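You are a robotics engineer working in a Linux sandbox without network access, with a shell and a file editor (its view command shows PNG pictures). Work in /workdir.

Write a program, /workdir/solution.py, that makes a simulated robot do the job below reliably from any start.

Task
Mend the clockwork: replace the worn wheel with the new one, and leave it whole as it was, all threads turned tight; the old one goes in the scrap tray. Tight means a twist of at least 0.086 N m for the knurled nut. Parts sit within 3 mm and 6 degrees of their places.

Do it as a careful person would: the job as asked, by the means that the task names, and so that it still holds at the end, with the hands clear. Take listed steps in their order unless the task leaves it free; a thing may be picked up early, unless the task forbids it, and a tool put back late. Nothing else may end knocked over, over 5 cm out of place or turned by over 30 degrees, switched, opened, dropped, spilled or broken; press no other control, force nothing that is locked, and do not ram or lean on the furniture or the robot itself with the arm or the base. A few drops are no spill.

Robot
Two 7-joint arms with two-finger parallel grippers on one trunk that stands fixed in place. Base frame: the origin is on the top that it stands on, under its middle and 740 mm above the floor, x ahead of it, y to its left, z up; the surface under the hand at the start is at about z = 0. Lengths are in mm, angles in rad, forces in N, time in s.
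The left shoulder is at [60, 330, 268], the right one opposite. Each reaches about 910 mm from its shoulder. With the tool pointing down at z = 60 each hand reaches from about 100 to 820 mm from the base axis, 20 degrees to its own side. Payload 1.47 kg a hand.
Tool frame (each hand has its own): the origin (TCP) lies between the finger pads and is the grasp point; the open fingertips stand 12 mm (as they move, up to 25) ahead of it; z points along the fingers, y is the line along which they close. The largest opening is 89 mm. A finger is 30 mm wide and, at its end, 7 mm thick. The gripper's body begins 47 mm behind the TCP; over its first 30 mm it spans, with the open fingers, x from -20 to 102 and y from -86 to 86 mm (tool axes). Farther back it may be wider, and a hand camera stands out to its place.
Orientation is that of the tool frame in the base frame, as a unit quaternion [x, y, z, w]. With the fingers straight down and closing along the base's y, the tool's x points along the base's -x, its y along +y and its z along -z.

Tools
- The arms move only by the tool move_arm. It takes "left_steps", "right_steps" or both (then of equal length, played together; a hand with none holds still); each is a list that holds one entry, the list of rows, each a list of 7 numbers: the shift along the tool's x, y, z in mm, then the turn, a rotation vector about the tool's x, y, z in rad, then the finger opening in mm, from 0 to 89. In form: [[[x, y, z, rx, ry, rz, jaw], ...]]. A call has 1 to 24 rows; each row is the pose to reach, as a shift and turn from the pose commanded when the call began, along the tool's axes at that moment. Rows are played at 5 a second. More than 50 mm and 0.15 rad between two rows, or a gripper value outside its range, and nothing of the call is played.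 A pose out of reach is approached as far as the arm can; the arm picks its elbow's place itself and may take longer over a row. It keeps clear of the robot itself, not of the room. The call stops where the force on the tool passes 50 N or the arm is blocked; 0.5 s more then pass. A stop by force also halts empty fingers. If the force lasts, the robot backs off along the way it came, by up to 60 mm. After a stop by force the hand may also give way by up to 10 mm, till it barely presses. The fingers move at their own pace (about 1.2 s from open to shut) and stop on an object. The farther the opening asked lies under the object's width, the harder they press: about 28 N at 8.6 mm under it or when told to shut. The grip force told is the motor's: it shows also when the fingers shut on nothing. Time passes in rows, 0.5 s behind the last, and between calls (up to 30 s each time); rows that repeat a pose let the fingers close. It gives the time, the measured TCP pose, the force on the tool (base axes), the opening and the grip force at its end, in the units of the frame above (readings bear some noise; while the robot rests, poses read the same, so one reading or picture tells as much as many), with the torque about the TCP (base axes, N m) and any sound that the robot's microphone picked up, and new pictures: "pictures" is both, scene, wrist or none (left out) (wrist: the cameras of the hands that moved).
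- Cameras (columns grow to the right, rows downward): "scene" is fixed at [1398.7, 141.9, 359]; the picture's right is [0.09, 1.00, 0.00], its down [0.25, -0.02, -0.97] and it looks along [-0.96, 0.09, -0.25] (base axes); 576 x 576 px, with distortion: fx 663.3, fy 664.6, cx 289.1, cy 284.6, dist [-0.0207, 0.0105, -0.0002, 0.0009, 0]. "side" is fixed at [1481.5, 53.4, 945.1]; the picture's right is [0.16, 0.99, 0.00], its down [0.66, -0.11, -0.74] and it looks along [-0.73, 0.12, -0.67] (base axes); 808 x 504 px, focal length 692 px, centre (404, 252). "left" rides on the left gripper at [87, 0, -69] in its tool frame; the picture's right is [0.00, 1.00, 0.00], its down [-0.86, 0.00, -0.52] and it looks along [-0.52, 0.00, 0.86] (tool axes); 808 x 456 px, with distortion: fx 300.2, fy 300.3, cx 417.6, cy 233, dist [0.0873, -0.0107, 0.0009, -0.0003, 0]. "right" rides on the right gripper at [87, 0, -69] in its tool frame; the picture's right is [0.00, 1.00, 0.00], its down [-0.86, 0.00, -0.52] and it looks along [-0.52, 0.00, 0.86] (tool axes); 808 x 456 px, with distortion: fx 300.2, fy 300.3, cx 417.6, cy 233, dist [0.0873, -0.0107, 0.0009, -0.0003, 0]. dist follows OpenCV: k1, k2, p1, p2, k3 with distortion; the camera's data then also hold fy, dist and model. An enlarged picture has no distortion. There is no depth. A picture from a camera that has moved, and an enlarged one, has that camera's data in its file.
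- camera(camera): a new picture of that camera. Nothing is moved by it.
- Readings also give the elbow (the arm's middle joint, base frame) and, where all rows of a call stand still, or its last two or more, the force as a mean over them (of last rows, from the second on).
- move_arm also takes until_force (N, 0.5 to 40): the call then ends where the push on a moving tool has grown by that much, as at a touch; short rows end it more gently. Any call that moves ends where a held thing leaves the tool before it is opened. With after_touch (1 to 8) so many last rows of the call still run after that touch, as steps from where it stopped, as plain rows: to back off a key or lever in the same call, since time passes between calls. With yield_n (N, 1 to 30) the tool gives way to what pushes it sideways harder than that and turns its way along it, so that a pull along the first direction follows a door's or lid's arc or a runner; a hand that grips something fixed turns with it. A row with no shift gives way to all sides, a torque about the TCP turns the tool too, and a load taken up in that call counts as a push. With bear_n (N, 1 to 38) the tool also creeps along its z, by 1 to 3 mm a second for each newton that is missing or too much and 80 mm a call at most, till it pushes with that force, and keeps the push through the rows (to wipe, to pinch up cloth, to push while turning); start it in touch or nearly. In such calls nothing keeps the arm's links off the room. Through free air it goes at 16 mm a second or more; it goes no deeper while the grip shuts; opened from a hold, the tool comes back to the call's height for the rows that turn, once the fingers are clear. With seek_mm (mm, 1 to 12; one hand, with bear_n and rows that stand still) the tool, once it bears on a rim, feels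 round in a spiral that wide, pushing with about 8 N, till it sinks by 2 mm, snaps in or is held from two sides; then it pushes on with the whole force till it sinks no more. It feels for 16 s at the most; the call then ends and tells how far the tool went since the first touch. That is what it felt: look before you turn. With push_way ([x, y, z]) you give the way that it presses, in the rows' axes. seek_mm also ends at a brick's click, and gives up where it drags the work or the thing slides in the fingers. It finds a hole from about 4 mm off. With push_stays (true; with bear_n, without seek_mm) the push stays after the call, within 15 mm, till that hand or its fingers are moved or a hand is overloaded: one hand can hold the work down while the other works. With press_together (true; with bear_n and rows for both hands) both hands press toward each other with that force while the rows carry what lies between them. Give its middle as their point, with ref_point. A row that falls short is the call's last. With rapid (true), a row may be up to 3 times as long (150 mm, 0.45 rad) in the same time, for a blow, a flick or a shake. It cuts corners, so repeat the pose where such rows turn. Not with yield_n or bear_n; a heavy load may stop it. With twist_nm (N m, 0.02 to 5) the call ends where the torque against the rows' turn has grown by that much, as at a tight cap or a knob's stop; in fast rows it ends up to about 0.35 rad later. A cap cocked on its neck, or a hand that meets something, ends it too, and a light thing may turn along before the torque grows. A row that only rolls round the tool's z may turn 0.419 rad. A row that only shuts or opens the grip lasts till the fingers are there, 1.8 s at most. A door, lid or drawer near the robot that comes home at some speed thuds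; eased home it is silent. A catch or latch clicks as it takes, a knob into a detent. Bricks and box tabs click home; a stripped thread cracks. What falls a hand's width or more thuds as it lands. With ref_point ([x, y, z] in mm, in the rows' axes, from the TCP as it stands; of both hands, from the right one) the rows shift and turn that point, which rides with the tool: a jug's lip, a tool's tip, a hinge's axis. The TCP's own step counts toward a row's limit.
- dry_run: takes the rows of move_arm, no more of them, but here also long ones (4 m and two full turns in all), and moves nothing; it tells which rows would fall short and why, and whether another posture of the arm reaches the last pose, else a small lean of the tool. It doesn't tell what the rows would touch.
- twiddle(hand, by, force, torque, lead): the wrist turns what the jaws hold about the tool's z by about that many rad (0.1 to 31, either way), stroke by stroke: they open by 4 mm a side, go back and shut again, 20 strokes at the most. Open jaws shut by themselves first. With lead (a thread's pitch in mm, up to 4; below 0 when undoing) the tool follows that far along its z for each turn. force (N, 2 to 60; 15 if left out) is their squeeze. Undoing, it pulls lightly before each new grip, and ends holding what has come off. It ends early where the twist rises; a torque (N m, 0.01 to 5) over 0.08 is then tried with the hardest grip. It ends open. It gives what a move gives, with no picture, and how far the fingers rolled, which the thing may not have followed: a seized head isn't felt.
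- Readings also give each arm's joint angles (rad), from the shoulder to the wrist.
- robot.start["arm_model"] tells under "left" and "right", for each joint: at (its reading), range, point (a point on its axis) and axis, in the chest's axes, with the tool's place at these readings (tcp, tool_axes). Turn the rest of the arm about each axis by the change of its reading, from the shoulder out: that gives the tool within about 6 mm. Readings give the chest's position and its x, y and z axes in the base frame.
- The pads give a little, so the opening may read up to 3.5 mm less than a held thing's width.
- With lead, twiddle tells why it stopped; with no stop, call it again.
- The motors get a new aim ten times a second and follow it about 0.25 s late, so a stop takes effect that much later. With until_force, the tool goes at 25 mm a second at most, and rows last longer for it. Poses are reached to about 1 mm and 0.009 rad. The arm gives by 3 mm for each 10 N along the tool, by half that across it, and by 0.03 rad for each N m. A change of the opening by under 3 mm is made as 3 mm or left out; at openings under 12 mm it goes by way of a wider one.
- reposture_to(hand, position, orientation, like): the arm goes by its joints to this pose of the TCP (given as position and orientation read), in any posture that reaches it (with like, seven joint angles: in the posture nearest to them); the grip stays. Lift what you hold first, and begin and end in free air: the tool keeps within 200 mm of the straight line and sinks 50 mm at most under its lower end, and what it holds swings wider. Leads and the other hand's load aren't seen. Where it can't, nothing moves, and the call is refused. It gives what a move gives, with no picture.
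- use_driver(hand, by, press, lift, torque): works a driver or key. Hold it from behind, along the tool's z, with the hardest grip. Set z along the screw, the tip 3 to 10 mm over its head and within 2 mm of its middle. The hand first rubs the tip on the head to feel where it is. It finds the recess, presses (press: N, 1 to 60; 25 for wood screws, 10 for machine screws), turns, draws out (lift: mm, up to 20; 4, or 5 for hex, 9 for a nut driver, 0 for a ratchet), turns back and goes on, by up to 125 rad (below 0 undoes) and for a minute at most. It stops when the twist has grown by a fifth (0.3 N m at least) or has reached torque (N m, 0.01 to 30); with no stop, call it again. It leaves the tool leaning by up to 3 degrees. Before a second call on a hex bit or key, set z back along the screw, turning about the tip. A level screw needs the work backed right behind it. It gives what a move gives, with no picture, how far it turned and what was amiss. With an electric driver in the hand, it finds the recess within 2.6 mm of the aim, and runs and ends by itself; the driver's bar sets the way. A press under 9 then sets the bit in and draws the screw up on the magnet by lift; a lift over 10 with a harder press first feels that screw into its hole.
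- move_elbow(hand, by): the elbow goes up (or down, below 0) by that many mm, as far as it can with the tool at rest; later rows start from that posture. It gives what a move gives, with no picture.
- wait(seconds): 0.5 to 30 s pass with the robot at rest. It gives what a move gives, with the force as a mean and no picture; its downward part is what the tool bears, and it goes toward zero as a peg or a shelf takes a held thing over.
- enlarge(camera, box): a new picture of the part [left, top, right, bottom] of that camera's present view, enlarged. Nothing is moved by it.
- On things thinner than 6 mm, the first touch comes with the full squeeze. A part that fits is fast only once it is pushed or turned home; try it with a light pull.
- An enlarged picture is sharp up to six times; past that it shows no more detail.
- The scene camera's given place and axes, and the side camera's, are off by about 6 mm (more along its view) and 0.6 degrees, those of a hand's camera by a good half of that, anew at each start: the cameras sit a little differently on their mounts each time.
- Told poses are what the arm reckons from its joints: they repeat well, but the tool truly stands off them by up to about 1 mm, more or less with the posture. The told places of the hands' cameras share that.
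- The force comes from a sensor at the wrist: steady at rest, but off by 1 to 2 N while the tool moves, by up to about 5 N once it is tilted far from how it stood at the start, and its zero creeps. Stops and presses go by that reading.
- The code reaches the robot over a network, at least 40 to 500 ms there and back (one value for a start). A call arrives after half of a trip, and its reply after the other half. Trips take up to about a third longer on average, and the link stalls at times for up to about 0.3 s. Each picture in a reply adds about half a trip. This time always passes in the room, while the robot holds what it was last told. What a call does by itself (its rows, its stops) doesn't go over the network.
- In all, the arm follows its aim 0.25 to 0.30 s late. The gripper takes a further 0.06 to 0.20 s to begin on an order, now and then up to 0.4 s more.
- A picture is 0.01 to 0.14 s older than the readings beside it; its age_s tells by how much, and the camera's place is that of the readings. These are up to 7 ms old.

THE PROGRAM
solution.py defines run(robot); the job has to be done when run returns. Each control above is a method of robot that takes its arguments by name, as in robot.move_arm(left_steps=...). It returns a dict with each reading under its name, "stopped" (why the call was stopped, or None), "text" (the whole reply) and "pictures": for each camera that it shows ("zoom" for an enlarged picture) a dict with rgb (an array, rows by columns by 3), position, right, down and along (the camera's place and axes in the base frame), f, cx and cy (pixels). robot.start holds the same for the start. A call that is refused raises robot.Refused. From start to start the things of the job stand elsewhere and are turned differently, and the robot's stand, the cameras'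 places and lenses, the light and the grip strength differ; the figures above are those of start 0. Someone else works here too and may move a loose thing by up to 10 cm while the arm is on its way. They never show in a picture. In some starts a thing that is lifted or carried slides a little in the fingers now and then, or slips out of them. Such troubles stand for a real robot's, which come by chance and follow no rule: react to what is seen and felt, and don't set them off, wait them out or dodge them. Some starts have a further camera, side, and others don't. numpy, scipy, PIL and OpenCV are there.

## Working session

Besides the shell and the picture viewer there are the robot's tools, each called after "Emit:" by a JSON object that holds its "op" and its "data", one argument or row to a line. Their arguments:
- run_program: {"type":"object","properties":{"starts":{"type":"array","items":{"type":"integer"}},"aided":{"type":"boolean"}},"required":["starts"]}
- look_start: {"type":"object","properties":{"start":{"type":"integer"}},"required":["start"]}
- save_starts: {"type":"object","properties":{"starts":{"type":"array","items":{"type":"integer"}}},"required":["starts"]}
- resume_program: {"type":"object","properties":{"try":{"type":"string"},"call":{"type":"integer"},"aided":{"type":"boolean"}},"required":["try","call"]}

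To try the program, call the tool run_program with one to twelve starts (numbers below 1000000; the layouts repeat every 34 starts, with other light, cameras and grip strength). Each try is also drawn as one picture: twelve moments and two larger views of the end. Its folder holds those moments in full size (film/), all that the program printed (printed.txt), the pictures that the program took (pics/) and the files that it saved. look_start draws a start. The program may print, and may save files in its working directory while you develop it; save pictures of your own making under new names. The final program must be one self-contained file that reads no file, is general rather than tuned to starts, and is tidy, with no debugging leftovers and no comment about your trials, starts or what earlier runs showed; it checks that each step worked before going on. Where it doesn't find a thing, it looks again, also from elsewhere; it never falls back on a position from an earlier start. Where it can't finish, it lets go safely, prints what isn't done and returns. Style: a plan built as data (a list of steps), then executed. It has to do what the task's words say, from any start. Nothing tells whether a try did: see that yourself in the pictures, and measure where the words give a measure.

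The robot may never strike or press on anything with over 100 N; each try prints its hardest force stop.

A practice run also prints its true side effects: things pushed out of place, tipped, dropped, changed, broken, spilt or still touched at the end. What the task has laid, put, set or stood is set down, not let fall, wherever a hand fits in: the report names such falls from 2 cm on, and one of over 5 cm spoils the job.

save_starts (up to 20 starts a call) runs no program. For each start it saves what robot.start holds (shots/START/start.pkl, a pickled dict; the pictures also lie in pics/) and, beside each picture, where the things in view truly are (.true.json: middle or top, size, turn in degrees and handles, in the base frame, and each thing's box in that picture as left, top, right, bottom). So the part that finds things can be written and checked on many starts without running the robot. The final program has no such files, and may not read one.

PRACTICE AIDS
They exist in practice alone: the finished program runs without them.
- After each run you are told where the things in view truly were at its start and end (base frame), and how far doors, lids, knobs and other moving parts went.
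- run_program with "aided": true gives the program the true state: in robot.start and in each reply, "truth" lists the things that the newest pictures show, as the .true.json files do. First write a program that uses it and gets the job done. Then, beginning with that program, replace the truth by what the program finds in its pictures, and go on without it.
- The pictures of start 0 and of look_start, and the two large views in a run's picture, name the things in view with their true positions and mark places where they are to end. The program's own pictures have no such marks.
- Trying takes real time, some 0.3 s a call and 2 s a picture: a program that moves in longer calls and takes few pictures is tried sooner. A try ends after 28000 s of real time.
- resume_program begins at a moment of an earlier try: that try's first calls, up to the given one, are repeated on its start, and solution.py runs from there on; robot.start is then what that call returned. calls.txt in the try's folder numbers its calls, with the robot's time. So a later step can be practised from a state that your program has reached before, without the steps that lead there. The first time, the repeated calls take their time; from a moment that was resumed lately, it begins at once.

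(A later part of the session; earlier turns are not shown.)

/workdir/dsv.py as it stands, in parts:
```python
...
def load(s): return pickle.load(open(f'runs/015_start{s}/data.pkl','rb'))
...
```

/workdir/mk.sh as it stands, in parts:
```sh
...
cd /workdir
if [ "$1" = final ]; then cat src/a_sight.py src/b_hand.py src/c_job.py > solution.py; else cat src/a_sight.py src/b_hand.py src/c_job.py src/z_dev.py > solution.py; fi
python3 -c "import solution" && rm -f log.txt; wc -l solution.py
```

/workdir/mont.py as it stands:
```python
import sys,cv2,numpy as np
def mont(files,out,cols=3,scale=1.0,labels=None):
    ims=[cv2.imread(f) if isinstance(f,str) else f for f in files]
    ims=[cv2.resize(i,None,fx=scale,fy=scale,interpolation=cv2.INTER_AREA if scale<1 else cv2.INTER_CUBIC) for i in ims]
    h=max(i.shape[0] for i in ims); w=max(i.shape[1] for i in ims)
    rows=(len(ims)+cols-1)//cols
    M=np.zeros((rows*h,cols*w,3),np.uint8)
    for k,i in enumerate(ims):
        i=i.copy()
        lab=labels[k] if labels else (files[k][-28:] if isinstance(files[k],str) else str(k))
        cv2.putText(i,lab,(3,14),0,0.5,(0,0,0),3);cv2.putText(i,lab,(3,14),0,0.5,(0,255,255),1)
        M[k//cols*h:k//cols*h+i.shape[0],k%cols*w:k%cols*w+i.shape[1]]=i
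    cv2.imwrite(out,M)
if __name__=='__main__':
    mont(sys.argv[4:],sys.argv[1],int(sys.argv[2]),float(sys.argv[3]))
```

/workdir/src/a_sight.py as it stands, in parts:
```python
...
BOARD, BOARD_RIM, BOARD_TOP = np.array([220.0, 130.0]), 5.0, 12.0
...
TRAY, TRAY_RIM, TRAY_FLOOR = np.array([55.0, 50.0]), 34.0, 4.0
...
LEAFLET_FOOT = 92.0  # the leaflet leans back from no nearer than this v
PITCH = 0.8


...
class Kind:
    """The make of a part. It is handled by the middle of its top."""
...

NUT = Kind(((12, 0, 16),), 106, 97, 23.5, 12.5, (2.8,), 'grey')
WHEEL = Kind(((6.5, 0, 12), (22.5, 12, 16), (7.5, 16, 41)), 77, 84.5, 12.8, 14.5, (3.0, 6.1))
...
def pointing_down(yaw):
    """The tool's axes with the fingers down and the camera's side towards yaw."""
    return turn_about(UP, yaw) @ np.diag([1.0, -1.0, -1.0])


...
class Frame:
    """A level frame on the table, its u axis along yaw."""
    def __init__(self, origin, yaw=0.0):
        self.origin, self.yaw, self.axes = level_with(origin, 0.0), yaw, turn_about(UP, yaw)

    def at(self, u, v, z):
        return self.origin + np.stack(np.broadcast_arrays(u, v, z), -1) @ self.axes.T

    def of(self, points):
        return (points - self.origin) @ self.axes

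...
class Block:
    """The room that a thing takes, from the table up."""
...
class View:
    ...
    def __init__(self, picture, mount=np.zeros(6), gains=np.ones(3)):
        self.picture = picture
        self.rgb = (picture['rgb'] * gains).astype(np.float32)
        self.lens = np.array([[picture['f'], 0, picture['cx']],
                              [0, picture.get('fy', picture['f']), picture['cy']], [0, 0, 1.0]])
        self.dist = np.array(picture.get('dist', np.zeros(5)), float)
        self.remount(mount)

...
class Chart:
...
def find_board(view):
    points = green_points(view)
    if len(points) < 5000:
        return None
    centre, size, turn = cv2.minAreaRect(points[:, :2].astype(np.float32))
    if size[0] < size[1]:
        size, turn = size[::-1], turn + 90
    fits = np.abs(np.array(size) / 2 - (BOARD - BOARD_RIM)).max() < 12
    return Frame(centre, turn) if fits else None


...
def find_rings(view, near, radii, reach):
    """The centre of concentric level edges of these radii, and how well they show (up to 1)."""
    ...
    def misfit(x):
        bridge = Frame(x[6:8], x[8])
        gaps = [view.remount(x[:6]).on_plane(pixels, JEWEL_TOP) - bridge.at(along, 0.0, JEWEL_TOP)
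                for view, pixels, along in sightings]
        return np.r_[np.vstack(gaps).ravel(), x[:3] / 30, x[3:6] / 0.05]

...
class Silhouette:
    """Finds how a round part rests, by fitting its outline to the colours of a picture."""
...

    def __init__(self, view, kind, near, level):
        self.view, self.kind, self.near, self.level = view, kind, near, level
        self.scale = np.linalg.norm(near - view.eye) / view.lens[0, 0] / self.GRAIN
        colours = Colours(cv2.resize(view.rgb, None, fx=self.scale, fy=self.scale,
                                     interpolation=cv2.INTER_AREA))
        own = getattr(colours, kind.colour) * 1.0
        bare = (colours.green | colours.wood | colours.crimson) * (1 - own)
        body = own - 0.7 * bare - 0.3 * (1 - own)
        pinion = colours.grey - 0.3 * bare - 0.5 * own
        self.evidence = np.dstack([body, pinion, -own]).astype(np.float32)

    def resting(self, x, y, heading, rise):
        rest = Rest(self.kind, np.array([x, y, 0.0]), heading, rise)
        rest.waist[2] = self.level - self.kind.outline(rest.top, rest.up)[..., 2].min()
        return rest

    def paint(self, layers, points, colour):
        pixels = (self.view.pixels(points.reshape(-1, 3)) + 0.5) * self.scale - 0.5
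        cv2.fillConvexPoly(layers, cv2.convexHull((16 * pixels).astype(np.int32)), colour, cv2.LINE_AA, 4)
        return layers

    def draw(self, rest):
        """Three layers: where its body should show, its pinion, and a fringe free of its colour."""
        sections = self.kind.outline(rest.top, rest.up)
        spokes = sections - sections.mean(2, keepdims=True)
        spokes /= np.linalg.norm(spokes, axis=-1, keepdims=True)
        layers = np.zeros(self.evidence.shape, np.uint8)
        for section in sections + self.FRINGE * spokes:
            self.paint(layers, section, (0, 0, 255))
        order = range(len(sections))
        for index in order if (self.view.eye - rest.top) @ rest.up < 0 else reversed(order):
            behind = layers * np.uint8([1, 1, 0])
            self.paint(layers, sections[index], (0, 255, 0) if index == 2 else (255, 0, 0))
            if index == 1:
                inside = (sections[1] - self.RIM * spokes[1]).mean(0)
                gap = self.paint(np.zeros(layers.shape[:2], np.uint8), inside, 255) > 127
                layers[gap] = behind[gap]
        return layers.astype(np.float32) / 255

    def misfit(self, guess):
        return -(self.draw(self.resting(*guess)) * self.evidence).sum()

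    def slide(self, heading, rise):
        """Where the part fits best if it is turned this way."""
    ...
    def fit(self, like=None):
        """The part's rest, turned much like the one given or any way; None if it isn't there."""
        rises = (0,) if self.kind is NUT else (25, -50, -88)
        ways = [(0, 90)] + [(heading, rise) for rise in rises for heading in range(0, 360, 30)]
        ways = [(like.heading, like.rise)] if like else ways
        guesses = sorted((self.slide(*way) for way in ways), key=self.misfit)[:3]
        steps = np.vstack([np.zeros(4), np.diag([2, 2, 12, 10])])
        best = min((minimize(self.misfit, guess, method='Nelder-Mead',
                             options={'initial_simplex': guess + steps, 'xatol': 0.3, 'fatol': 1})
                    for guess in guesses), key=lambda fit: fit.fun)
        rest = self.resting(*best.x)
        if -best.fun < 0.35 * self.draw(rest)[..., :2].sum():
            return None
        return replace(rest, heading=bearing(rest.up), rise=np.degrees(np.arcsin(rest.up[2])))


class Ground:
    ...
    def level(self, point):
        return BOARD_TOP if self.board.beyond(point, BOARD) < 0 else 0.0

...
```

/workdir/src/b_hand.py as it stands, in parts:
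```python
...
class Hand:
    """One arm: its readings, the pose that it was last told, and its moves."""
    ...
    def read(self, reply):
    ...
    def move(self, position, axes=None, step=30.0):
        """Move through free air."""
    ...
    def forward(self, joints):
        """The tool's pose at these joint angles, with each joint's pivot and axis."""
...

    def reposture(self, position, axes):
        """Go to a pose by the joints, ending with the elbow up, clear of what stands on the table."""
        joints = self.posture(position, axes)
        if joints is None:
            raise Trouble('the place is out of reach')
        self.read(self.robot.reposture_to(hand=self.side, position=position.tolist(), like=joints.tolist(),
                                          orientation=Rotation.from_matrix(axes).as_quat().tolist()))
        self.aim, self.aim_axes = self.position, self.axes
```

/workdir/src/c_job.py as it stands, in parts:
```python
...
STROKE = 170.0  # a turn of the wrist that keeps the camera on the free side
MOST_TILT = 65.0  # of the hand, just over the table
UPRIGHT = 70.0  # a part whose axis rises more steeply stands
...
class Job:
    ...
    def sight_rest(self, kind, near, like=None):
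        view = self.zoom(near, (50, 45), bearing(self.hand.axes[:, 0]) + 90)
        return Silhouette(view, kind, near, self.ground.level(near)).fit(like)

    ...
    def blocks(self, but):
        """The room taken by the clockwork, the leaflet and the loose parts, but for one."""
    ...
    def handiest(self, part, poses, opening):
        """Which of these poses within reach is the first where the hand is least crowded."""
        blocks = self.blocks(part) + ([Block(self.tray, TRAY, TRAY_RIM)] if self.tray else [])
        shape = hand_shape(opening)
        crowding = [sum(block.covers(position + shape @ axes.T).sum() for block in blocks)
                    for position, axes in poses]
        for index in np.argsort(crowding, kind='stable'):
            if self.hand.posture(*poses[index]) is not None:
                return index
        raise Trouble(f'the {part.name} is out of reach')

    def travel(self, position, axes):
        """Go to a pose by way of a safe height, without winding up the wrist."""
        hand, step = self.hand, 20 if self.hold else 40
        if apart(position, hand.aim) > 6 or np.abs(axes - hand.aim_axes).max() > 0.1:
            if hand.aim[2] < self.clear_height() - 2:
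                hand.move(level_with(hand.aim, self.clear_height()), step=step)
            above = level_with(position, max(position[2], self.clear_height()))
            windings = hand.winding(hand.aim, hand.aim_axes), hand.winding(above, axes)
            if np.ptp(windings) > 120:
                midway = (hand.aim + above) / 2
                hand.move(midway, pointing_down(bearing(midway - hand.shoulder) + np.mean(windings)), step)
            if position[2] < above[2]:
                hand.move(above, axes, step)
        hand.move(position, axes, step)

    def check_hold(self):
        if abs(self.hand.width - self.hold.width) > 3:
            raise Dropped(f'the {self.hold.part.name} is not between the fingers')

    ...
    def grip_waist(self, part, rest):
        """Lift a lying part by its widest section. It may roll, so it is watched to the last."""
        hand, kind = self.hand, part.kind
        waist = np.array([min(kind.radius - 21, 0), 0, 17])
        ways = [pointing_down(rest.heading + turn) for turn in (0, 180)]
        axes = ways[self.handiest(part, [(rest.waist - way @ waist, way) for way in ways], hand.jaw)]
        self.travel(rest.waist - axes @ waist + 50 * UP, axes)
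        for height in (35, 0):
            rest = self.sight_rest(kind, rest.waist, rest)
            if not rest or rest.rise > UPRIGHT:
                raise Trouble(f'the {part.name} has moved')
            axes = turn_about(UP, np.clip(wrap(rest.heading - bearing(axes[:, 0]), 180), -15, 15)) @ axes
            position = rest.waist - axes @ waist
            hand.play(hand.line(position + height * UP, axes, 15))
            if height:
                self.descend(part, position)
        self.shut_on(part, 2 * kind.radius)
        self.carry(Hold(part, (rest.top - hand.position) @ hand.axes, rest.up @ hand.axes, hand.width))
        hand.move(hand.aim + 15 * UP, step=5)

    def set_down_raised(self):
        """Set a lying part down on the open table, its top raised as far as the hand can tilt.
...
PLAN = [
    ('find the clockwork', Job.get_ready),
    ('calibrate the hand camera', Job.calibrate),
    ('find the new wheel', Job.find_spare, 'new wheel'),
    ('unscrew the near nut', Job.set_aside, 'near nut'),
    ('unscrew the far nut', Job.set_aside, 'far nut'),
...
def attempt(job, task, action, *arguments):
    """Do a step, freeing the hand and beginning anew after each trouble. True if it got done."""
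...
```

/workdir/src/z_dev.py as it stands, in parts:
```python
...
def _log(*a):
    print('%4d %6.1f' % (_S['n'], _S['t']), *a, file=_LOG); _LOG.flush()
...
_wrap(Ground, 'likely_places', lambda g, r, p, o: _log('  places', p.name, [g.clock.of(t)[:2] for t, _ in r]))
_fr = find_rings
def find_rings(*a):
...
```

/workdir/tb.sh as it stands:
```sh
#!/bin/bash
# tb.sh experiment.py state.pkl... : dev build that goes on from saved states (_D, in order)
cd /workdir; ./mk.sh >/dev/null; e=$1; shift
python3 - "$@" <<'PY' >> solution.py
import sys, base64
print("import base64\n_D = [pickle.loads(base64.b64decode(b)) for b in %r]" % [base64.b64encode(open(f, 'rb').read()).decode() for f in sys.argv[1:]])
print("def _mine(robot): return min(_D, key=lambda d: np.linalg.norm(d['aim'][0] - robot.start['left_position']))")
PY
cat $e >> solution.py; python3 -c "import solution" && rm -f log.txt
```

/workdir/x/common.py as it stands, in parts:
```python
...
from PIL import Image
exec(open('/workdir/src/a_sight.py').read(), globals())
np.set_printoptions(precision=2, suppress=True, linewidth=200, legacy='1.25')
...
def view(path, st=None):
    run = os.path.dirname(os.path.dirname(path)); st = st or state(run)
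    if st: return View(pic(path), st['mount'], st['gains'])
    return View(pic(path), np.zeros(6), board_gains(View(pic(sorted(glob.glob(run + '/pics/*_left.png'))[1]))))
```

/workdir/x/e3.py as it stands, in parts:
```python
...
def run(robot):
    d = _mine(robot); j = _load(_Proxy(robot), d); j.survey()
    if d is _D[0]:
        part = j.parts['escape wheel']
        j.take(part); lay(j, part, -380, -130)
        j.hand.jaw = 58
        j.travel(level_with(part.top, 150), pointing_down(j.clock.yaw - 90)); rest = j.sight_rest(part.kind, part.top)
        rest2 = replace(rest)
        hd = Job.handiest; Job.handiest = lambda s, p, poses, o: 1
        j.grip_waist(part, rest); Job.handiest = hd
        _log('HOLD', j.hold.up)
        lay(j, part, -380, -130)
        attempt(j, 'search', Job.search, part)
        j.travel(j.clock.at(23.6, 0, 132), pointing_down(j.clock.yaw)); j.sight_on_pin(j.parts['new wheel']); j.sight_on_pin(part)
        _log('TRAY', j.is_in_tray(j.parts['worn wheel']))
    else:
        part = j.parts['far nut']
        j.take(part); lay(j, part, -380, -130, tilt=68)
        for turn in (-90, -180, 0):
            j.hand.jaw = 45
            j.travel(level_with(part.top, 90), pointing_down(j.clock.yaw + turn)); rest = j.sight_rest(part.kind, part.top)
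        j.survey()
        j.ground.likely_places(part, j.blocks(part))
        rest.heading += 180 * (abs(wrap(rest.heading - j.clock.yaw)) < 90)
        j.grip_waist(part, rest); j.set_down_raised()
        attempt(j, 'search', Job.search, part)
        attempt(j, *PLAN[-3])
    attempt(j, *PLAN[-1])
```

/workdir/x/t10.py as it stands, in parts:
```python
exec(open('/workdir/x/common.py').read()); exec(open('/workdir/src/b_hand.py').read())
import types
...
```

```bash
cd /workdir && cat > l1.sh <<'EOF'
#!/bin/bash
sed 's/array//g; s/np.float64//g; s/  */ /g' /workdir/runs/$1*/log.txt | grep -E "${2:-.}" | cut -c1-${3:-150}
EOF
chmod +x l1.sh; ./l1.sh 022 'rest|TROUBLE|STOP|WAIST|RAISED|handiest|JOINTS|places|onpin|rings|tray|TRAY|HOLD|lower|STEP'; echo; ./l1.sh 023 'rest|TROUBLE|STOP|WAIST|RAISED|handiest|JOINTS|places|lower'; ls runs/023_start207/pics | grep png | tail -12
```

```text
 202 387.5 handiest 0 of 8 [-249.27 -176.58 62.5 ]
 204 391.3 rings 0.64
 206 392.7 rings 0.53
 210 397.3 rings 0.79
 214 407.1 JOINTS [0.295, 0.354, 0.773, 1.859, -0.286, 1.04, -1.175]
 215 409.8 JOINTS [-0.325, 0.785, 1.058, 1.895, 0.524, 1.065, -2.033]
 216 411.6 JOINTS [-0.239, 0.948, 0.946, 1.888, 0.459, 0.956, -2.128]
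 218 418.0 lower escape wheel [-380. -130. 0.] p [376.7 -95.7 30. ] e [0.57 0.54 1.79] F [-0.2 0.8 1.3] Tz 0.01 w 12.9
 220 420.9 JOINTS [-0.225, 1.044, 0.867, 1.806, 0.396, 0.991, -2.169]
 221 422.3 JOINTS [-0.323, 0.857, 0.993, 1.854, 0.461, 1.089, -2.065]
 223 425.9 rest (([-376.98, -132.07, 18.4 ]), -2, 20)
 224 429.8 JOINTS [0.291, 0.422, 0.777, 1.885, -0.354, 0.976, -1.166]
 225 431.0 JOINTS [0.335, 0.517, 0.716, 1.932, -0.443, 0.855, -1.108]
 226 431.0 rest (([-378.17, -132.44, 20.25]), -3, 23)
 229 434.6 rest (([-377.92, -131.82, 20.02]), -2, 23)
 232 438.5 WAIST [-15.4 0.4 11.14] [-0.92 0. -0.39] 36.9
 232 438.5 HOLD [-0.92 0. -0.39]
 233 440.3 JOINTS [0.293, 0.401, 0.775, 1.885, -0.335, 0.988, -1.147]
 234 442.9 JOINTS [-0.356, 0.934, 1.136, 1.922, 0.367, 0.958, -1.958]
 235 444.6 JOINTS [-0.288, 1.054, 1.035, 1.901, 0.312, 0.887, -2.032]
 237 450.6 lower escape wheel [-380. -130. 0.] p [ 367.9 -105.5 25.5] e [ 0.04 -0.16 0. ] F [-0.1 -0.5 0. ] Tz -0.04 w 36.9
 239 453.4 JOINTS [-0.283, 1.133, 0.962, 1.827, 0.264, 0.929, -2.08]
 239 453.4 STEP search
 240 454.8 JOINTS [-0.384, 0.953, 1.11, 1.88, 0.332, 1.021, -1.969]
 241 458.5 JOINTS [-0.237, 0.396, 0.773, 1.318, -0.274, 1.538, -0.278]
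 242 458.5 places escape wheel [([-366.73, -130. ])]
 243 462.1 JOINTS [0.182, 0.424, 0.876, 1.895, -0.38, 0.997, 0.433]
 244 462.1 rest (([-378.9 , -130.37, 14.78]), 1, -49)
 244 462.1 handiest 0 of 2 [-376.4 -130.34 31.78]
 247 467.3 rest (([-378.74, -130.07, 14.65]), -1, -47)
 250 471.0 rest (([-378.87, -129.91, 14.69]), -1, -47)
 253 474.9 WAIST [ 7.15 -0.04 27.21] [ 0.68 -0. 0.74] 36.9
 253 474.9 handiest 9 of 44 [-392. -49. 27.36]
 255 480.0 JOINTS [0.182, 0.293, 0.881, 2.051, -0.286, 0.927, 0.429]
 256 483.2 JOINTS [-0.237, 0.284, 1.33, 2.203, -0.349, 0.897, -1.051]
 257 483.2 STOP stopped in row 10 (left hand): the arm was blocked (forearm on something outside); the commanded pose is now the measured one
 257 486.7 TROUBLE Trouble('the left hand did not get where it was sent (stopped in row 10 (left hand): the arm was blocked (forearm on something outs
 258 491.7 JOINTS [-0.386, 0.469, 1.014, 1.312, -0.393, 1.571, -0.209]
 260 495.0 JOINTS [-0.482, -0.031, 1.042, 2.019, 0.024, 1.136, 0.592]
 261 497.6 JOINTS [-0.426, -0.295, 1.285, 2.381, 0.372, 0.876, 1.388]
 262 499.0 JOINTS [-0.883, -0.216, 1.78, 2.436, 0.339, 0.686, 1.419]
 264 505.1 lower escape wheel [-320. -13. 0.] p [319.3 11.6 32.2] e [ 0.28 -0.13 0. ] F [ 0. -0.5 -0.1] Tz -0.02 w 36.9
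 266 507.8 JOINTS [-1.002, -0.295, 1.913, 2.44, 0.468, 0.653, 1.328]
 267 509.0 JOINTS [-0.412, -0.26, 1.276, 2.382, 0.33, 0.862, 1.419]
 268 511.1 JOINTS [-0.454, -0.021, 1.016, 2.014, 0.016, 1.141, 0.599]
 269 513.1 JOINTS [-0.367, 0.466, 0.986, 1.306, -0.384, 1.571, -0.215]
 270 513.1 places escape wheel [([-308.76, -15.94])]
 271 516.4 JOINTS [-0.405, -0.265, 1.248, 2.365, 0.326, 0.888, -0.168]
 272 516.4 rest (([-317.67, -13.02, 14.68]), -1, -47)
 272 516.4 handiest 0 of 2 [-315.17 -13.05 31.68]
 273 520.3 JOINTS [-0.621, -0.616, 1.414, 2.342, 0.723, 1.042, 1.112]
 274 521.5 JOINTS [-0.789, -0.592, 1.665, 2.396, 0.813, 0.871, 1.066]
 275 521.5 rest (([-317.21, -13.05, 14.61]), 1, -47)
 278 525.2 rest (([-317.77, -13.13, 14.78]), 0, -49)
 281 529.2 JOINTS [-0.913, -0.62, 1.826, 2.4, 0.904, 0.798, 1.023]
 281 529.2 WAIST [ 7.53 -0.3 27.23] [ 0.66 -0. 0.75] 36.9
 281 529.2 handiest 22 of 55 [-350. -139. 26.81]
 282 531.0 JOINTS [-0.609, -0.597, 1.405, 2.346, 0.702, 1.033, 1.134]
 283 534.3 JOINTS [-1.082, -0.325, 1.93, 2.138, 0.389, 0.925, -0.166]
 284 537.5 JOINTS [-1.51, -0.433, 2.347, 1.874, 0.368, 0.984, -1.679]
 285 540.1 JOINTS [-2.234, -0.637, 2.648, 1.765, 1.272, 1.644, -2.454]
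 286 541.8 JOINTS [-2.238, -0.77, 2.655, 1.74, 1.325, 1.623, -2.546]
 288 547.7 lower escape wheel [-350. -139. 0.] p [391.6 -93.7 26.9] e [0.33 0.08 0. ] F [ 0. -0.3 0.1] Tz -0.05 w 36.9
 290 550.4 JOINTS [-2.279, -0.902, 2.62, 1.66, 1.349, 1.677, -2.611]
 290 550.4 RAISED [-2.279, -0.902, 2.62, 1.66, 1.349, 1.677, -2.611]
 291 551.8 JOINTS [-2.234, -0.695, 2.555, 1.71, 1.283, 1.735, -2.477]
 292 555.4 JOINTS [-1.304, -0.55, 2.108, 1.838, 0.538, 1.068, -0.192]
 293 555.4 rest (([-353.85, -138.42, 18.14]), -182, 17)
 293 555.4 handiest 0 of 2 [-356.35 -138.35 35.14]
 294 559.4 JOINTS [-1.532, -0.421, 2.391, 1.876, 0.34, 0.977, -1.679]
 295 560.6 JOINTS [-1.587, -0.513, 2.463, 1.92, 0.417, 0.853, -1.726]
 296 560.6 rest (([-354.47, -138.66, 18.96]), -180, 21)
 299 564.1 rest (([-353.22, -138.87, 18.5 ]), -182, 20)
 302 568.1 JOINTS [-1.614, -0.581, 2.498, 1.93, 0.489, 0.789, -1.791]
 302 568.1 WAIST [11.05 0.28 12.71] [ 0.94 0. -0.33] 37.2
 302 568.1 handiest 1 of 55 [-356. -109. 43.85]
 303 569.9 JOINTS [-1.541, -0.41, 2.395, 1.869, 0.335, 0.991, -1.691]
 304 571.2 JOINTS [-1.457, -0.312, 2.347, 1.997, 0.281, 0.941, -1.611]
 305 573.8 JOINTS [-2.169, -0.562, 2.583, 1.883, 1.257, 1.646, -2.492]
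 306 575.2 JOINTS [-2.199, -0.667, 2.621, 1.871, 1.292, 1.618, -2.573]
 308 581.2 lower escape wheel [-356. -109. 0.] p [368.4 -75.4 44.2] e [-0.16 -0.67 0. ] F [-0.1 -0.3 0.1] Tz -0.06 w 37.2
 310 583.9 JOINTS [-2.267, -0.789, 2.623, 1.799, 1.295, 1.653, -2.642]
 310 583.9 RAISED [-2.267, -0.789, 2.623, 1.799, 1.295, 1.653, -2.642]
 311 585.3 JOINTS [-2.225, -0.604, 2.567, 1.841, 1.234, 1.693, -2.52]
 312 588.9 JOINTS [-1.379, -0.335, 2.265, 1.988, 0.309, 0.956, -0.051]
 313 588.9 rest (([-354.11, -107.46, 34.25]), -224, 88)
 313 588.9 handiest 0 of 8 [-354.11 -107.46 62.5 ]
 314 592.9 JOINTS [-1.147, -0.442, 1.974, 1.972, 0.473, 1.033, 1.393]
 315 592.9 rings 0.61
 316 594.3 JOINTS [-1.241, -0.532, 2.098, 2.026, 0.586, 0.913, 1.321]
 317 594.3 rings 0.51
 318 595.5 JOINTS [-1.175, -0.475, 2.011, 1.997, 0.515, 0.991, 1.365]
 319 598.3 JOINTS [-1.93, -0.422, 1.979, 2.058, 0.478, 0.965, 0.579]
 320 599.4 JOINTS [-1.944, -0.44, 1.998, 2.068, 0.501, 0.944, 0.565]
 321 600.4 JOINTS [-1.887, -0.403, 1.944, 2.061, 0.459, 0.977, 0.6]
 323 601.6 JOINTS [-1.936, -0.447, 1.988, 2.065, 0.508, 0.949, 0.569]
 324 601.6 rings 0.21
 324 601.6 onpin new wheel None
 325 602.8 JOINTS [-1.89, -0.398, 1.948, 2.061, 0.452, 0.976, 0.611]
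 327 604.0 JOINTS [-2.053, -0.492, 2.03, 1.969, 0.522, 1.011, 0.515]
 328 605.0 JOINTS [-2.054, -0.497, 2.033, 1.972, 0.529, 1.002, 0.51]
 329 605.0 rings 0.20
 329 605.0 onpin escape wheel None
 330 606.1 JOINTS [-2.049, -0.492, 2.026, 1.97, 0.524, 1.009, 0.513]
 331 609.4 JOINTS [-2.162, -0.419, 2.269, 1.319, 0.318, 1.545, -0.648]
 332 609.4 places worn wheel [([ 59.47, -123.85])]
 332 609.4 in tray True
 332 609.4 TRAY True
 332 609.4 STEP take the hand clear
 333 611.4 JOINTS [-2.133, -0.396, 2.3, 1.517, 0.3, 1.363, -0.644]

 366 613.9 handiest 0 of 8 [ 68.25 -101.2 40.5 ]
 379 638.1 JOINTS [-0.091, 0.562, 0.803, 2.103, 0.929, 1.073, -2.344]
 380 639.8 JOINTS [-0.031, 0.724, 0.742, 2.079, 0.887, 0.974, -2.428]
 382 645.9 lower far nut [-380. -130. 0.] p [ 299.9 -104.1 23.3] e [ 0.44 -0.32 0. ] F [-1.3 -0.9 0. ] Tz 0.03 w 23.2
 385 650.5 JOINTS [-0.143, 0.565, 0.785, 2.08, 0.874, 1.129, -2.337]
 388 655.5 rest (([-376.14, -129.73, 12.05]), 0, 0)
 390 660.7 JOINTS [0.272, 0.291, 0.864, 2.054, -0.281, 0.911, -1.07]
 391 662.0 JOINTS [0.333, 0.396, 0.794, 2.096, -0.393, 0.799, -0.99]
 392 662.0 rest (([-371.05, -131.21, 14.41]), -3, 33)
 393 663.9 JOINTS [0.274, 0.29, 0.862, 2.056, -0.278, 0.911, -1.07]
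 397 671.8 rest (([-424.96, -80.97, 14.28]), 44, -26)
 401 677.9 places far nut [([-375.83, -131.92])]
 401 677.9 handiest 0 of 2 [-431.48 -87.17 31.28]
 404 683.4 rest (([-424.82, -163.63, 14.05]), -130, -21)
 407 688.2 rest None
412_zoom.png
414_left.png
416_zoom.png
418_zoom.png
423_zoom.png
437_zoom.png
442_zoom.png
447_zoom.png
451_left.png
454_zoom.png
457_zoom.png
```

```bash
cd /workdir && python3 mont.py /tmp/m1.png 2 0.8 runs/023_start207/pics/{437,442,447,454,457}_zoom.png runs/023_start207/pics/451_left.png
```

```text
(no output)
```

View /tmp/m1.png

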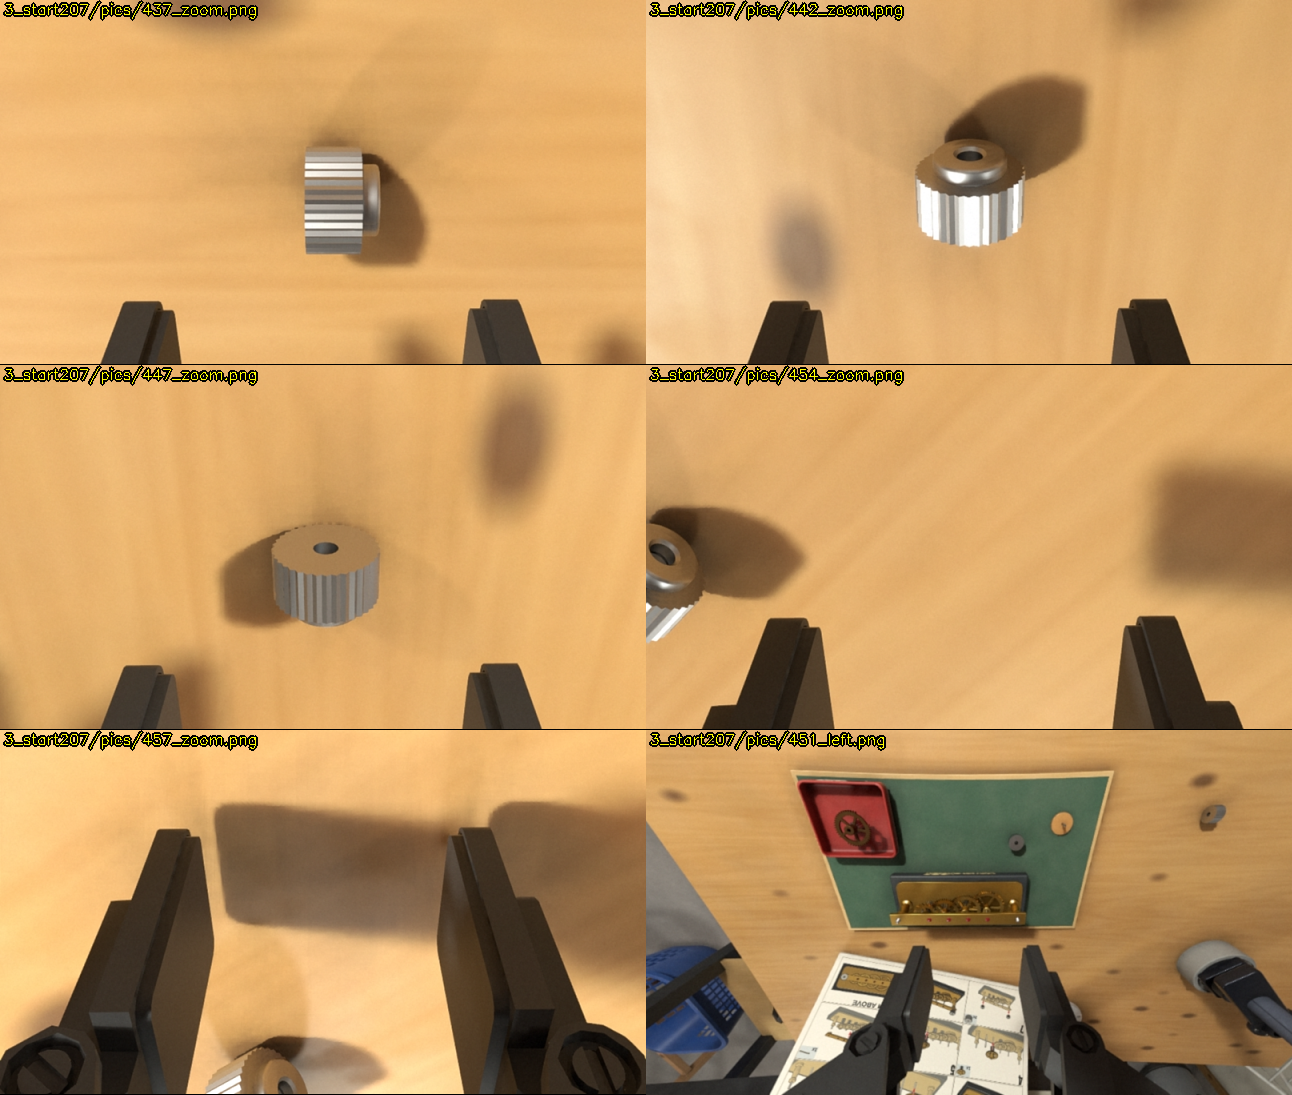

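```bash
cd /workdir && python3 - <<'EOF'
def rep(a,b,cnt=1):
    global s
    assert s.count(a)>=1, a
    s=s.replace(a,b,cnt)
p='src/a_sight.py'; s=open(p).read()
rep("NUT = Kind(((12, 0, 16),),","NUT = Kind(((12, 0, 12.5), (7.5, 12.5, 16)),")
rep("""    def __init__(self, view, kind, near, level):
""","""    def __init__(self, view, kind, near, level, fingers):
""")
rep("""        self.evidence = np.dstack([body, pinion, -own]).astype(np.float32)
""","""        self.evidence = np.dstack([body, pinion, -own]).astype(np.float32)
        for finger in fingers:
            self.paint(self.evidence, finger, (0, 0, 0))
""")
rep("""        order = range(len(sections))
        for index in order if (self.view.eye - rest.top) @ rest.up < 0 else reversed(order):
            behind = layers * np.uint8([1, 1, 0])
            self.paint(layers, sections[index], (0, 255, 0) if index == 2 else (255, 0, 0))
            if index == 1:
""","""        from_below = (self.view.eye - rest.top) @ rest.up < 0
        for index in sorted(range(len(sections)), reverse=not from_below):
            behind = layers * np.uint8([1, 1, 0])
            self.paint(layers, sections[index], (0, 255, 0) if index == 2 else (255, 0, 0))
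            if self.kind is NUT and rest.rise == 0:  # its faces mirror the ground
                self.paint(layers, sections[index, int(from_below)], (0, 0, 0))
            if self.kind is not NUT and index == 1:
""")
rep("np.diag([2, 2, 12, 10])])","np.diag([2, 2, 12, 0 if self.kind is NUT else 10])])")
open(p,'w').write(s)

p='src/b_hand.py'; s=open(p).read()
rep('''    def reposture(self''','''    def fingers(self):
        """Corners that enclose each finger."""
        corners = np.array([(x, self.width / 2 + y, z) for x in (-17, 17)
                            for y, z in ((-1, 27), (11, 27), (-1, -30), (40, -30))])
        return [self.position + corners * (1, side, 1) @ self.axes.T for side in (-1, 1)]

    def keep_elbow_up(self):
        """Raise the elbow if it has sunk to one side, where the forearm could meet things."""
        elbow, _, wrist = self.forward(self.joints)[2][3:6] - self.shoulder
        if abs(np.cross(wrist, elbow)[2]) > 60 * np.hypot(*wrist[:2]):
            self.read(self.robot.move_elbow(hand=self.side, by=150))

    def reposture(self''')
open(p,'w').write(s)

p='src/c_job.py'; s=open(p).read()
rep("self.ground.level(near)).fit(like)","self.ground.level(near), self.hand.fingers()).fit(like)")
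rep("""            if position[2] < above[2]:
                hand.move(above, axes, step)
        hand.move(position, axes, step)
""","""            hand.move(above, axes, step)
            hand.keep_elbow_up()
            if position[2] == above[2]:
                return
        hand.move(position, axes, step)
""")
rep("MOST_TILT = 65.0","MOST_TILT = 70.0")
rep("""        blocks = self.blocks(part) + ([Block(self.tray, TRAY, TRAY_RIM)] if self.tray else [])
""","""        blocks = self.blocks(part) + [Block(self.board, BOARD, BOARD_TOP)]
        blocks += [Block(self.tray, TRAY, TRAY_RIM)] if self.tray else []
""")
open(p,'w').write(s)
p='src/z_dev.py'; s=open(p).read()
rep("_fr = find_rings","""def _keep(f):
    def g(h):
        q, p = h.joints, h.position; f(h)
        if q is not h.joints: _log('  ELBOW', q, h.joints, h.position - p, h.reply['text'][:0])
    return g
Hand.keep_elbow_up = _keep(Hand.keep_elbow_up)
_fr = find_rings""")
open(p,'w').write(s)
EOF
cat > x/t15.py <<'EOF'
exec(open('/workdir/x/common.py').read()); exec(open('/workdir/src/b_hand.py').read())
import types
def fingers(v, w):
    A = np.column_stack([v.picture[k] for k in ('right', 'down', 'along')])
    return A
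def hand_of(run_view, full_axes_yaw, tcp, w):
    h = types.SimpleNamespace(position=np.array(tcp), axes=pointing_down(full_axes_yaw), width=w); return Hand.fingers(h)
st = pickle.load(open('runs/020_start207/state_11.pkl', 'rb')); clock = Frame(*st['clock'])
out = []
for n, turn in ((437, -90), (442, -180), (447, 0)):
    v = view('runs/023_start207/pics/%d_zoom.png' % n, st); ax = pointing_down(clock.yaw + turn)
    tcp = v.picture['position'] - ax @ (87, 0, -69)
    near = clock.at(-374, -130, 16.)
    s = Silhouette(v, NUT, near, 0, hand_of(v, clock.yaw + turn, tcp, 45)); t = time.process_time(); r = s.fit()
    print(n, 'cpu %.2f' % (time.process_time() - t), r and (clock.of(r.waist), round(r.heading - clock.yaw), round(r.rise), 'q %.2f' % ((s.draw(r) * s.evidence).sum() / s.draw(r)[..., :2].sum())))
    print('   ', [(h, round(s.misfit(s.slide(h + clock.yaw, 0)))) for h in range(0, 360, 30)], round(s.misfit(s.slide(0, 90))))
    L = cv2.resize(s.draw(r), v.rgb.shape[1::-1]); E = cv2.resize(s.evidence[..., 0], v.rgb.shape[1::-1])
    out.append(np.hstack([0.6 * v.rgb + 110 * L, np.dstack([E * 120 + 128] * 3)]))
Image.fromarray(np.clip(np.vstack(out), 0, 255).astype(np.uint8)).resize((1000, 846)).save('/tmp/m1.png')
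EOF
python3 x/t15.py
```

```text
437 cpu 0.28 (array([-373.46, -129.3 ,   12.  ]), -4, 0, 'q 0.64')
    [(0, -459), (30, -332), (60, -216), (90, -184), (120, -232), (150, -339), (180, -383), (210, -353), (240, -214), (270, -139), (300, -236), (330, -376)] -135
442 cpu 0.26 (array([-374.41, -131.11,   12.  ]), 0, 0, 'q 0.78')
    [(0, -495), (30, -343), (60, -259), (90, -239), (120, -267), (150, -332), (180, -468), (210, -341), (240, -279), (270, -239), (300, -257), (330, -328)] -228
447 cpu 0.28 (array([-373.9 , -131.64,   12.  ]), 1, 0, 'q 0.61')
    [(0, -330), (30, -192), (60, -45), (90, 0), (120, -12), (150, -120), (180, -235), (210, -127), (240, -14), (270, 6), (300, -43), (330, -181)] 0
```

View /tmp/m1.png

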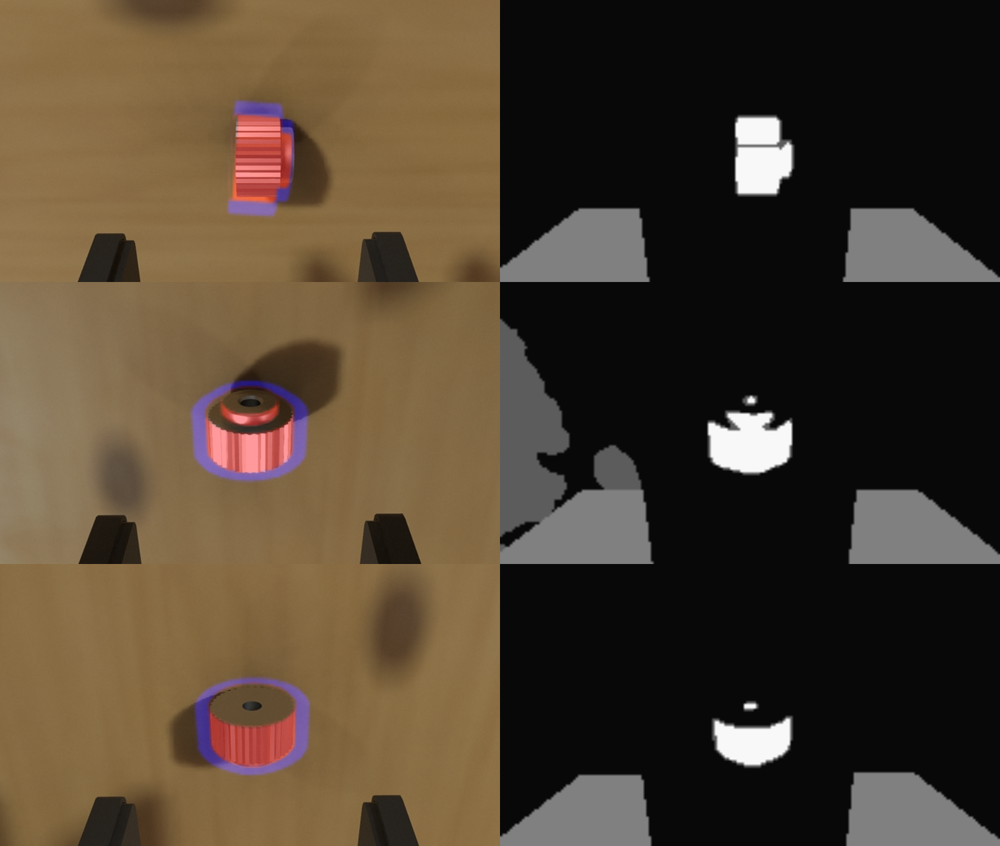

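```bash
cd /workdir && python3 - <<'EOF'
def rep(a,b,cnt=1):
    global s
    assert s.count(a)>=1, a
    s=s.replace(a,b,cnt)
p='src/a_sight.py'; s=open(p).read()
rep("self.kind is NUT and rest.rise == 0:","self.kind is NUT and abs(rest.rise) < 45:")
rep("""            return None
        return replace(rest, heading""","""            return None
        if self.kind is NUT and rest.rise > 45 and find_rings(self.view, rest.top, (COLLAR,), 6)[1] > 0.5:
            return self.resting(*best.x[:3], -90)
        return replace(rest, heading""")
rep("PITCH = 0.8\n","PITCH, COLLAR = 0.8, 6.5  # of a nut: its thread, and the radius of the edge that shows when it is upside down\n")
open(p,'w').write(s)
p='src/c_job.py'; s=open(p).read()
rep("""            position = rest.waist - axes @ waist
""","""            position = rest.waist - axes @ waist
            position[2] = max(position[2], self.ground.level(position) + 28)
""")
open(p,'w').write(s)
s=open('x/e3.py').read()
rep("""        for turn in (-90, -180, 0):""","""        for turn in (-90,):""")
rep("""        j.grip_waist(part, rest); j.set_down_raised()
""","""        sr = Job.sight_rest
        def flipped(s, k, near, like=None):
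            r = sr(s, k, near, like and replace(like, heading=like.heading + 180)); return replace(r, heading=r.heading + 180)
        Job.sight_rest = flipped
        j.grip_waist(part, rest); j.set_down_raised()
        Job.sight_rest = sr
""")
rep("        attempt(j, *PLAN[-3])\n","")
open('x/e3.py','w').write(s)
EOF
./tb.sh x/e3.py runs/020_start205/state_8.pkl runs/020_start207/state_11.pkl
```

```text
(no output)
```

Emit:
{"op": "resume_program", "data": {
  "try": "020_start205",
  "call": 199
}}

```text
start 205: the program ran to its end; ended at 562 s after 107 calls; force stops 0; side effects: none; picture: runs/024_start205/film.png
truly, at the start (base frame, mm): barrel wheel middle [502.0, 212.0, 50.0], turned 45.0 degrees; six spoke wheel middle [527.0, 238.0, 53.0], turned 45.0 degrees; escape wheel middle [572.0, 282.0, 60.0], turned 45.0 degrees; new wheel middle [521.0, 79.0, 33.0], turned 89.0 degrees; movement bridge middle [534.0, 244.0, 85.0], turned 45.0 degrees; knurled nut middle [469.0, 179.0, 98.0], turned 45.0 degrees; knurled nut middle [599.0, 309.0, 98.0], turned 45.0 degrees; worn wheel middle [551.0, 261.0, 57.0], turned 45.0 degrees; scrap tray top [672.0, 191.0, 16.0], turned -71.0 degrees; clock leaflet middle [349.0, 448.0, 133.0], turned 56.0 degrees; clockwork middle [534.0, 244.0, 55.0], turned 45.0 degrees; green project board middle [576.0, 202.0, 16.0], turned 45.0 degrees; scrap tray middle [672.0, 191.0, 23.0], turned -71.0 degrees
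truly, at the end (base frame, mm): barrel wheel middle [502.0, 212.0, 50.0], turned 45.0 degrees; six spoke wheel middle [527.0, 238.0, 53.0], turned 45.0 degrees; escape wheel middle [276.0, -63.0, 24.0], turned 53.0 degrees; new wheel middle [521.0, 79.0, 33.0], turned 89.0 degrees; movement bridge middle [368.0, 38.0, 6.0], turned -45.0 degrees; knurled nut middle [548.0, 116.0, 20.0], turned 98.0 degrees; knurled nut middle [585.0, 153.0, 20.0], turned 98.0 degrees; worn wheel middle [662.0, 193.0, 37.0], turned 1.0 degrees; scrap tray top [672.0, 191.0, 16.0], turned -71.0 degrees; clockwork middle [534.0, 244.0, 55.0], turned 45.0 degrees; scrap tray middle [672.0, 191.0, 23.0], turned -71.0 degrees; green project board middle [576.0, 202.0, 16.0], turned 45.0 degrees; clock leaflet middle [349.0, 448.0, 133.0], turned 56.0 degrees
```

Emit:
{"op": "resume_program", "data": {
  "try": "020_start207",
  "call": 364
}}

```text
start 207: the program crashed; ended at 691 s after 45 calls; force stops 0; side effects: clock nut is still touched; picture: runs/025_start207/film.png
truly, at the start (base frame, mm): barrel wheel middle [431.0, 212.0, 50.0], turned 45.0 degrees; six spoke wheel middle [457.0, 238.0, 53.0], turned 45.0 degrees; escape wheel middle [501.0, 282.0, 60.0], turned 45.0 degrees; new wheel middle [372.0, 58.0, 33.0], turned -149.0 degrees; movement bridge middle [463.0, 244.0, 85.0], turned 45.0 degrees; knurled nut middle [398.0, 179.0, 98.0], turned 45.0 degrees; knurled nut middle [528.0, 309.0, 98.0], turned 45.0 degrees; worn wheel middle [480.0, 261.0, 57.0], turned 45.0 degrees; scrap tray top [661.0, 258.0, 16.0], turned 45.0 degrees; clock leaflet middle [323.0, 499.0, 133.0], turned 29.0 degrees; clockwork middle [463.0, 244.0,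 55.0], turned 45.0 degrees; green project board middle [506.0, 202.0, 16.0], turned 45.0 degrees; scrap tray middle [661.0, 258.0, 23.0], turned 45.0 degrees
truly, at the end (base frame, mm): barrel wheel middle [431.0, 212.0, 50.0], turned 45.0 degrees; six spoke wheel middle [457.0, 238.0, 53.0], turned 45.0 degrees; escape wheel middle [501.0, 282.0, 60.0], turned 49.0 degrees; new wheel middle [480.0, 261.0, 57.0], turned -150.0 degrees; movement bridge middle [463.0, 243.0, 85.0], turned 45.0 degrees; knurled nut middle [471.0, 108.0, 20.0], turned 96.0 degrees; knurled nut middle [354.0, -104.0, 68.0], turned -10.0 degrees; worn wheel middle [653.0, 258.0, 37.0], turned 0.0 degrees; scrap tray top [661.0, 258.0, 16.0], turned 45.0 degrees; green project board middle [506.0, 201.0, 16.0], turned 45.0 degrees; clockwork middle [463.0, 244.0, 55.0], turned 45.0 degrees
Traceback (most recent call last):
  File "solution.py", line 1465, in run
    j.grip_waist(part, rest); j.set_down_raised()
                              ~~~~~~~~~~~~~~~~~^^
  File "solution.py", line 1348, in g
    r = f(self, *a, **k)
  File "solution.py", line 1127, in set_down_raised
    self.lower(spot, axes)
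    ~~~~~~~~~~^^^^^^^^^^^^
  File "solution.py", line 1348, in g
    r = f(self, *a, **k)
  File "solution.py", line 1022, in lower
    raise Trouble(f'something is in the way of the {hold.part.name}')
<run_path>.Trouble: something is in the way of the far nut
```

```bash
cd /workdir; ./l1.sh 024 'rest|TROUBLE|STOP|WAIST|RAISED|handiest|JOINTS|ELBOW|places|onpin|rings|lower|STEP' 170; echo; ./l1.sh 025 'rest|TROUBLE|STOP|WAIST|RAISED|handiest|JOINTS|ELBOW|rings|places|lower' 170; ls runs/025_start207/pics | grep png | tail -22 | tr '\n' ' '
```

```text
 202 387.5 handiest 0 of 8 [-249.27 -176.58 62.5 ]
 204 391.4 rings 0.64
 206 392.9 rings 0.53
 210 397.8 rings 0.78
 214 407.6 JOINTS [0.298, 0.358, 0.77, 1.857, -0.288, 1.04, -1.173]
 215 410.2 JOINTS [-0.321, 0.787, 1.054, 1.895, 0.525, 1.065, -2.03]
 216 411.8 ELBOW [-0.321, 0.787, 1.054, 1.895, 0.525, 1.065, -2.03] [0.314, 0.494, 0.255, 1.845, 0.995, 1.372, -2.304] [0.2 0.2 0.5] 
 219 420.3 lower escape wheel [-380. -130. 0.] p [376.1 -96. 29.3] e [-0.13 0.4 0. ] F [0. 0. 0.4] Tz 0.01 w 12.9
 224 428.0 rest (([-376.87, -131.57, 18.39]), -2, 20)
 227 433.2 rest (([-377.96, -132.07, 20.28]), -2, 23)
 230 436.7 rest (([-377.52, -131.88, 19.39]), -2, 21)
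 233 440.6 WAIST [-15.68 0.06 11.82] [-0.93 0.01 -0.36] 36.9
 238 452.5 lower escape wheel [-380. -130. 0.] p [ 367.6 -105.4 24.8] e [ 0.09 -0.53 0. ] F [-1.2 0.4 1.6] Tz 0.1 w 36.9
 240 455.4 STEP search
 243 460.4 places escape wheel [([-366.68, -134.3 ])]
 245 464.1 rest (([-378.02, -130.36, 14.75]), 2, -48)
 245 464.1 handiest 0 of 2 [-375.52 -130.26 31.75]
 248 469.3 rest (([-377.92, -129.94, 14.68]), 3, -48)
 251 473.0 rest (([-377.99, -130.01, 14.7 ]), 2, -48)
 254 477.1 WAIST [ 6.54 0.17 27.69] [ 0.67 -0. 0.74] 37.2
 254 477.1 handiest 15 of 40 [-398. -37. 28.26]
 261 495.7 lower escape wheel [-398. -37. 0.] p [286.3 -55.5 27.2] e [ 0.13 -0.35 0. ] F [-0.1 -0.1 -0.8] Tz -0.04 w 37.2
 263 498.4 RAISED [0.258, 0.644, 0.236, 2.11, 1.052, 1.258, -2.697]
 266 503.6 rest (([-402.3 , -37.78, 18.21]), -182, 16)
 266 503.6 handiest 0 of 2 [-404.8 -37.7 35.21]
 267 507.7 JOINTS [0.337, 0.073, 0.75, 2.241, -0.068, 0.848, -1.255]
 268 508.9 JOINTS [0.374, 0.216, 0.71, 2.288, -0.222, 0.7, -1.143]
 269 508.9 rest (([-402.48, -37.72, 18.17]), -179, 19)
 272 512.7 rest (([-402.64, -37.71, 18.68]), -182, 20)
 275 516.6 WAIST [10.4 0.23 12.95] [ 0.94 0. -0.34] 37.2
 275 516.6 handiest 15 of 40 [-398. -37. 42.67]
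 276 518.5 JOINTS [0.318, 0.058, 0.77, 2.236, -0.051, 0.864, -1.276]
 277 519.5 JOINTS [0.309, 0.047, 0.761, 2.246, -0.04, 0.86, -1.264]
 281 529.4 lower escape wheel [-398. -37. 0.] p [288. -52.8 43.9] e [-0.54 -0.12 0. ] F [ 0. -0.3 0. ] Tz -0.02 w 37.2
 283 532.0 RAISED [-0.005, 0.656, 0.504, 2.138, 0.927, 1.162, -2.601]
 285 537.1 JOINTS [-0.03, 0.063, 1.107, 2.246, -0.075, 0.864, 0.335]
 286 537.1 rest (([-399.67, -35.12, 34.31]), -219, 87)
 286 537.1 handiest 0 of 8 [-399.67 -35.12 62.5 ]
 287 541.1 JOINTS [0.066, 0.014, 1.009, 2.231, -0.021, 0.902, 1.873]
 288 541.1 rings 0.64
 289 543.2 JOINTS [0.084, 0.215, 0.998, 2.288, -0.271, 0.752, 2.054]
 290 543.2 rings 0.53
 291 544.4 JOINTS [0.021, 0.086, 1.061, 2.255, -0.105, 0.845, 1.936]
 297 552.3 rings 0.24
 297 552.3 onpin new wheel None
 302 555.6 rings 0.19
 302 555.6 onpin escape wheel None
 304 560.0 JOINTS [-0.305, 0.414, 0.867, 1.323, -0.309, 1.543, -0.26]
 305 560.0 places worn wheel [([ 59.51, -123.74])]
 305 560.0 STEP take the hand clear
 306 562.0 JOINTS [-0.344, 0.398, 0.853, 1.517, -0.3, 1.363, -0.255]

 366 613.9 handiest 0 of 8 [ 68.25 -101.2 40.5 ]
 368 618.0 rings 0.93
 370 619.6 rings 0.92
 374 624.9 rings 0.95
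 379 638.0 JOINTS [-0.086, 0.553, 0.791, 2.105, 0.937, 1.08, -2.354]
 380 639.4 ELBOW [-0.086, 0.553, 0.791, 2.105, 0.937, 1.08, -2.354] [0.321, 0.433, 0.332, 2.086, 1.119, 1.257, -2.45] [-0.5 0.4 0.2] 
 383 647.1 lower far nut [-380. -130. 0.] p [ 301.3 -101.8 23.4] e [0.49 0.17 0. ] F [-1.2 -1.2 -0.4] Tz 0.02 w 23.2
 389 656.8 rest (([-371.51, -129.76, 12. ]), -4, 0)
 392 661.6 places far nut [([-373.84, -132.73]), ([-478.17, 91.8 ])]
 392 661.6 handiest 0 of 2 [-380.48 -129.06 29. ]
 395 667.0 rest (([-372.47, -131.55, 12. ]), -1, 0)
 398 671.0 rest (([-372.21, -131.42, 12. ]), -1, 0)
 401 675.4 WAIST [-2.63 0.3 16.8 ] [ 1. -0. 0.] 23.2
 401 675.4 handiest 41 of 103 [-320. -169. 25.81]
 408 688.3 rings 0.65
413_zoom.png 415_left.png 417_zoom.png 419_zoom.png 423_zoom.png 439_zoom.png 442_left.png 445_zoom.png 448_zoom.png 459_zoom.png 
```

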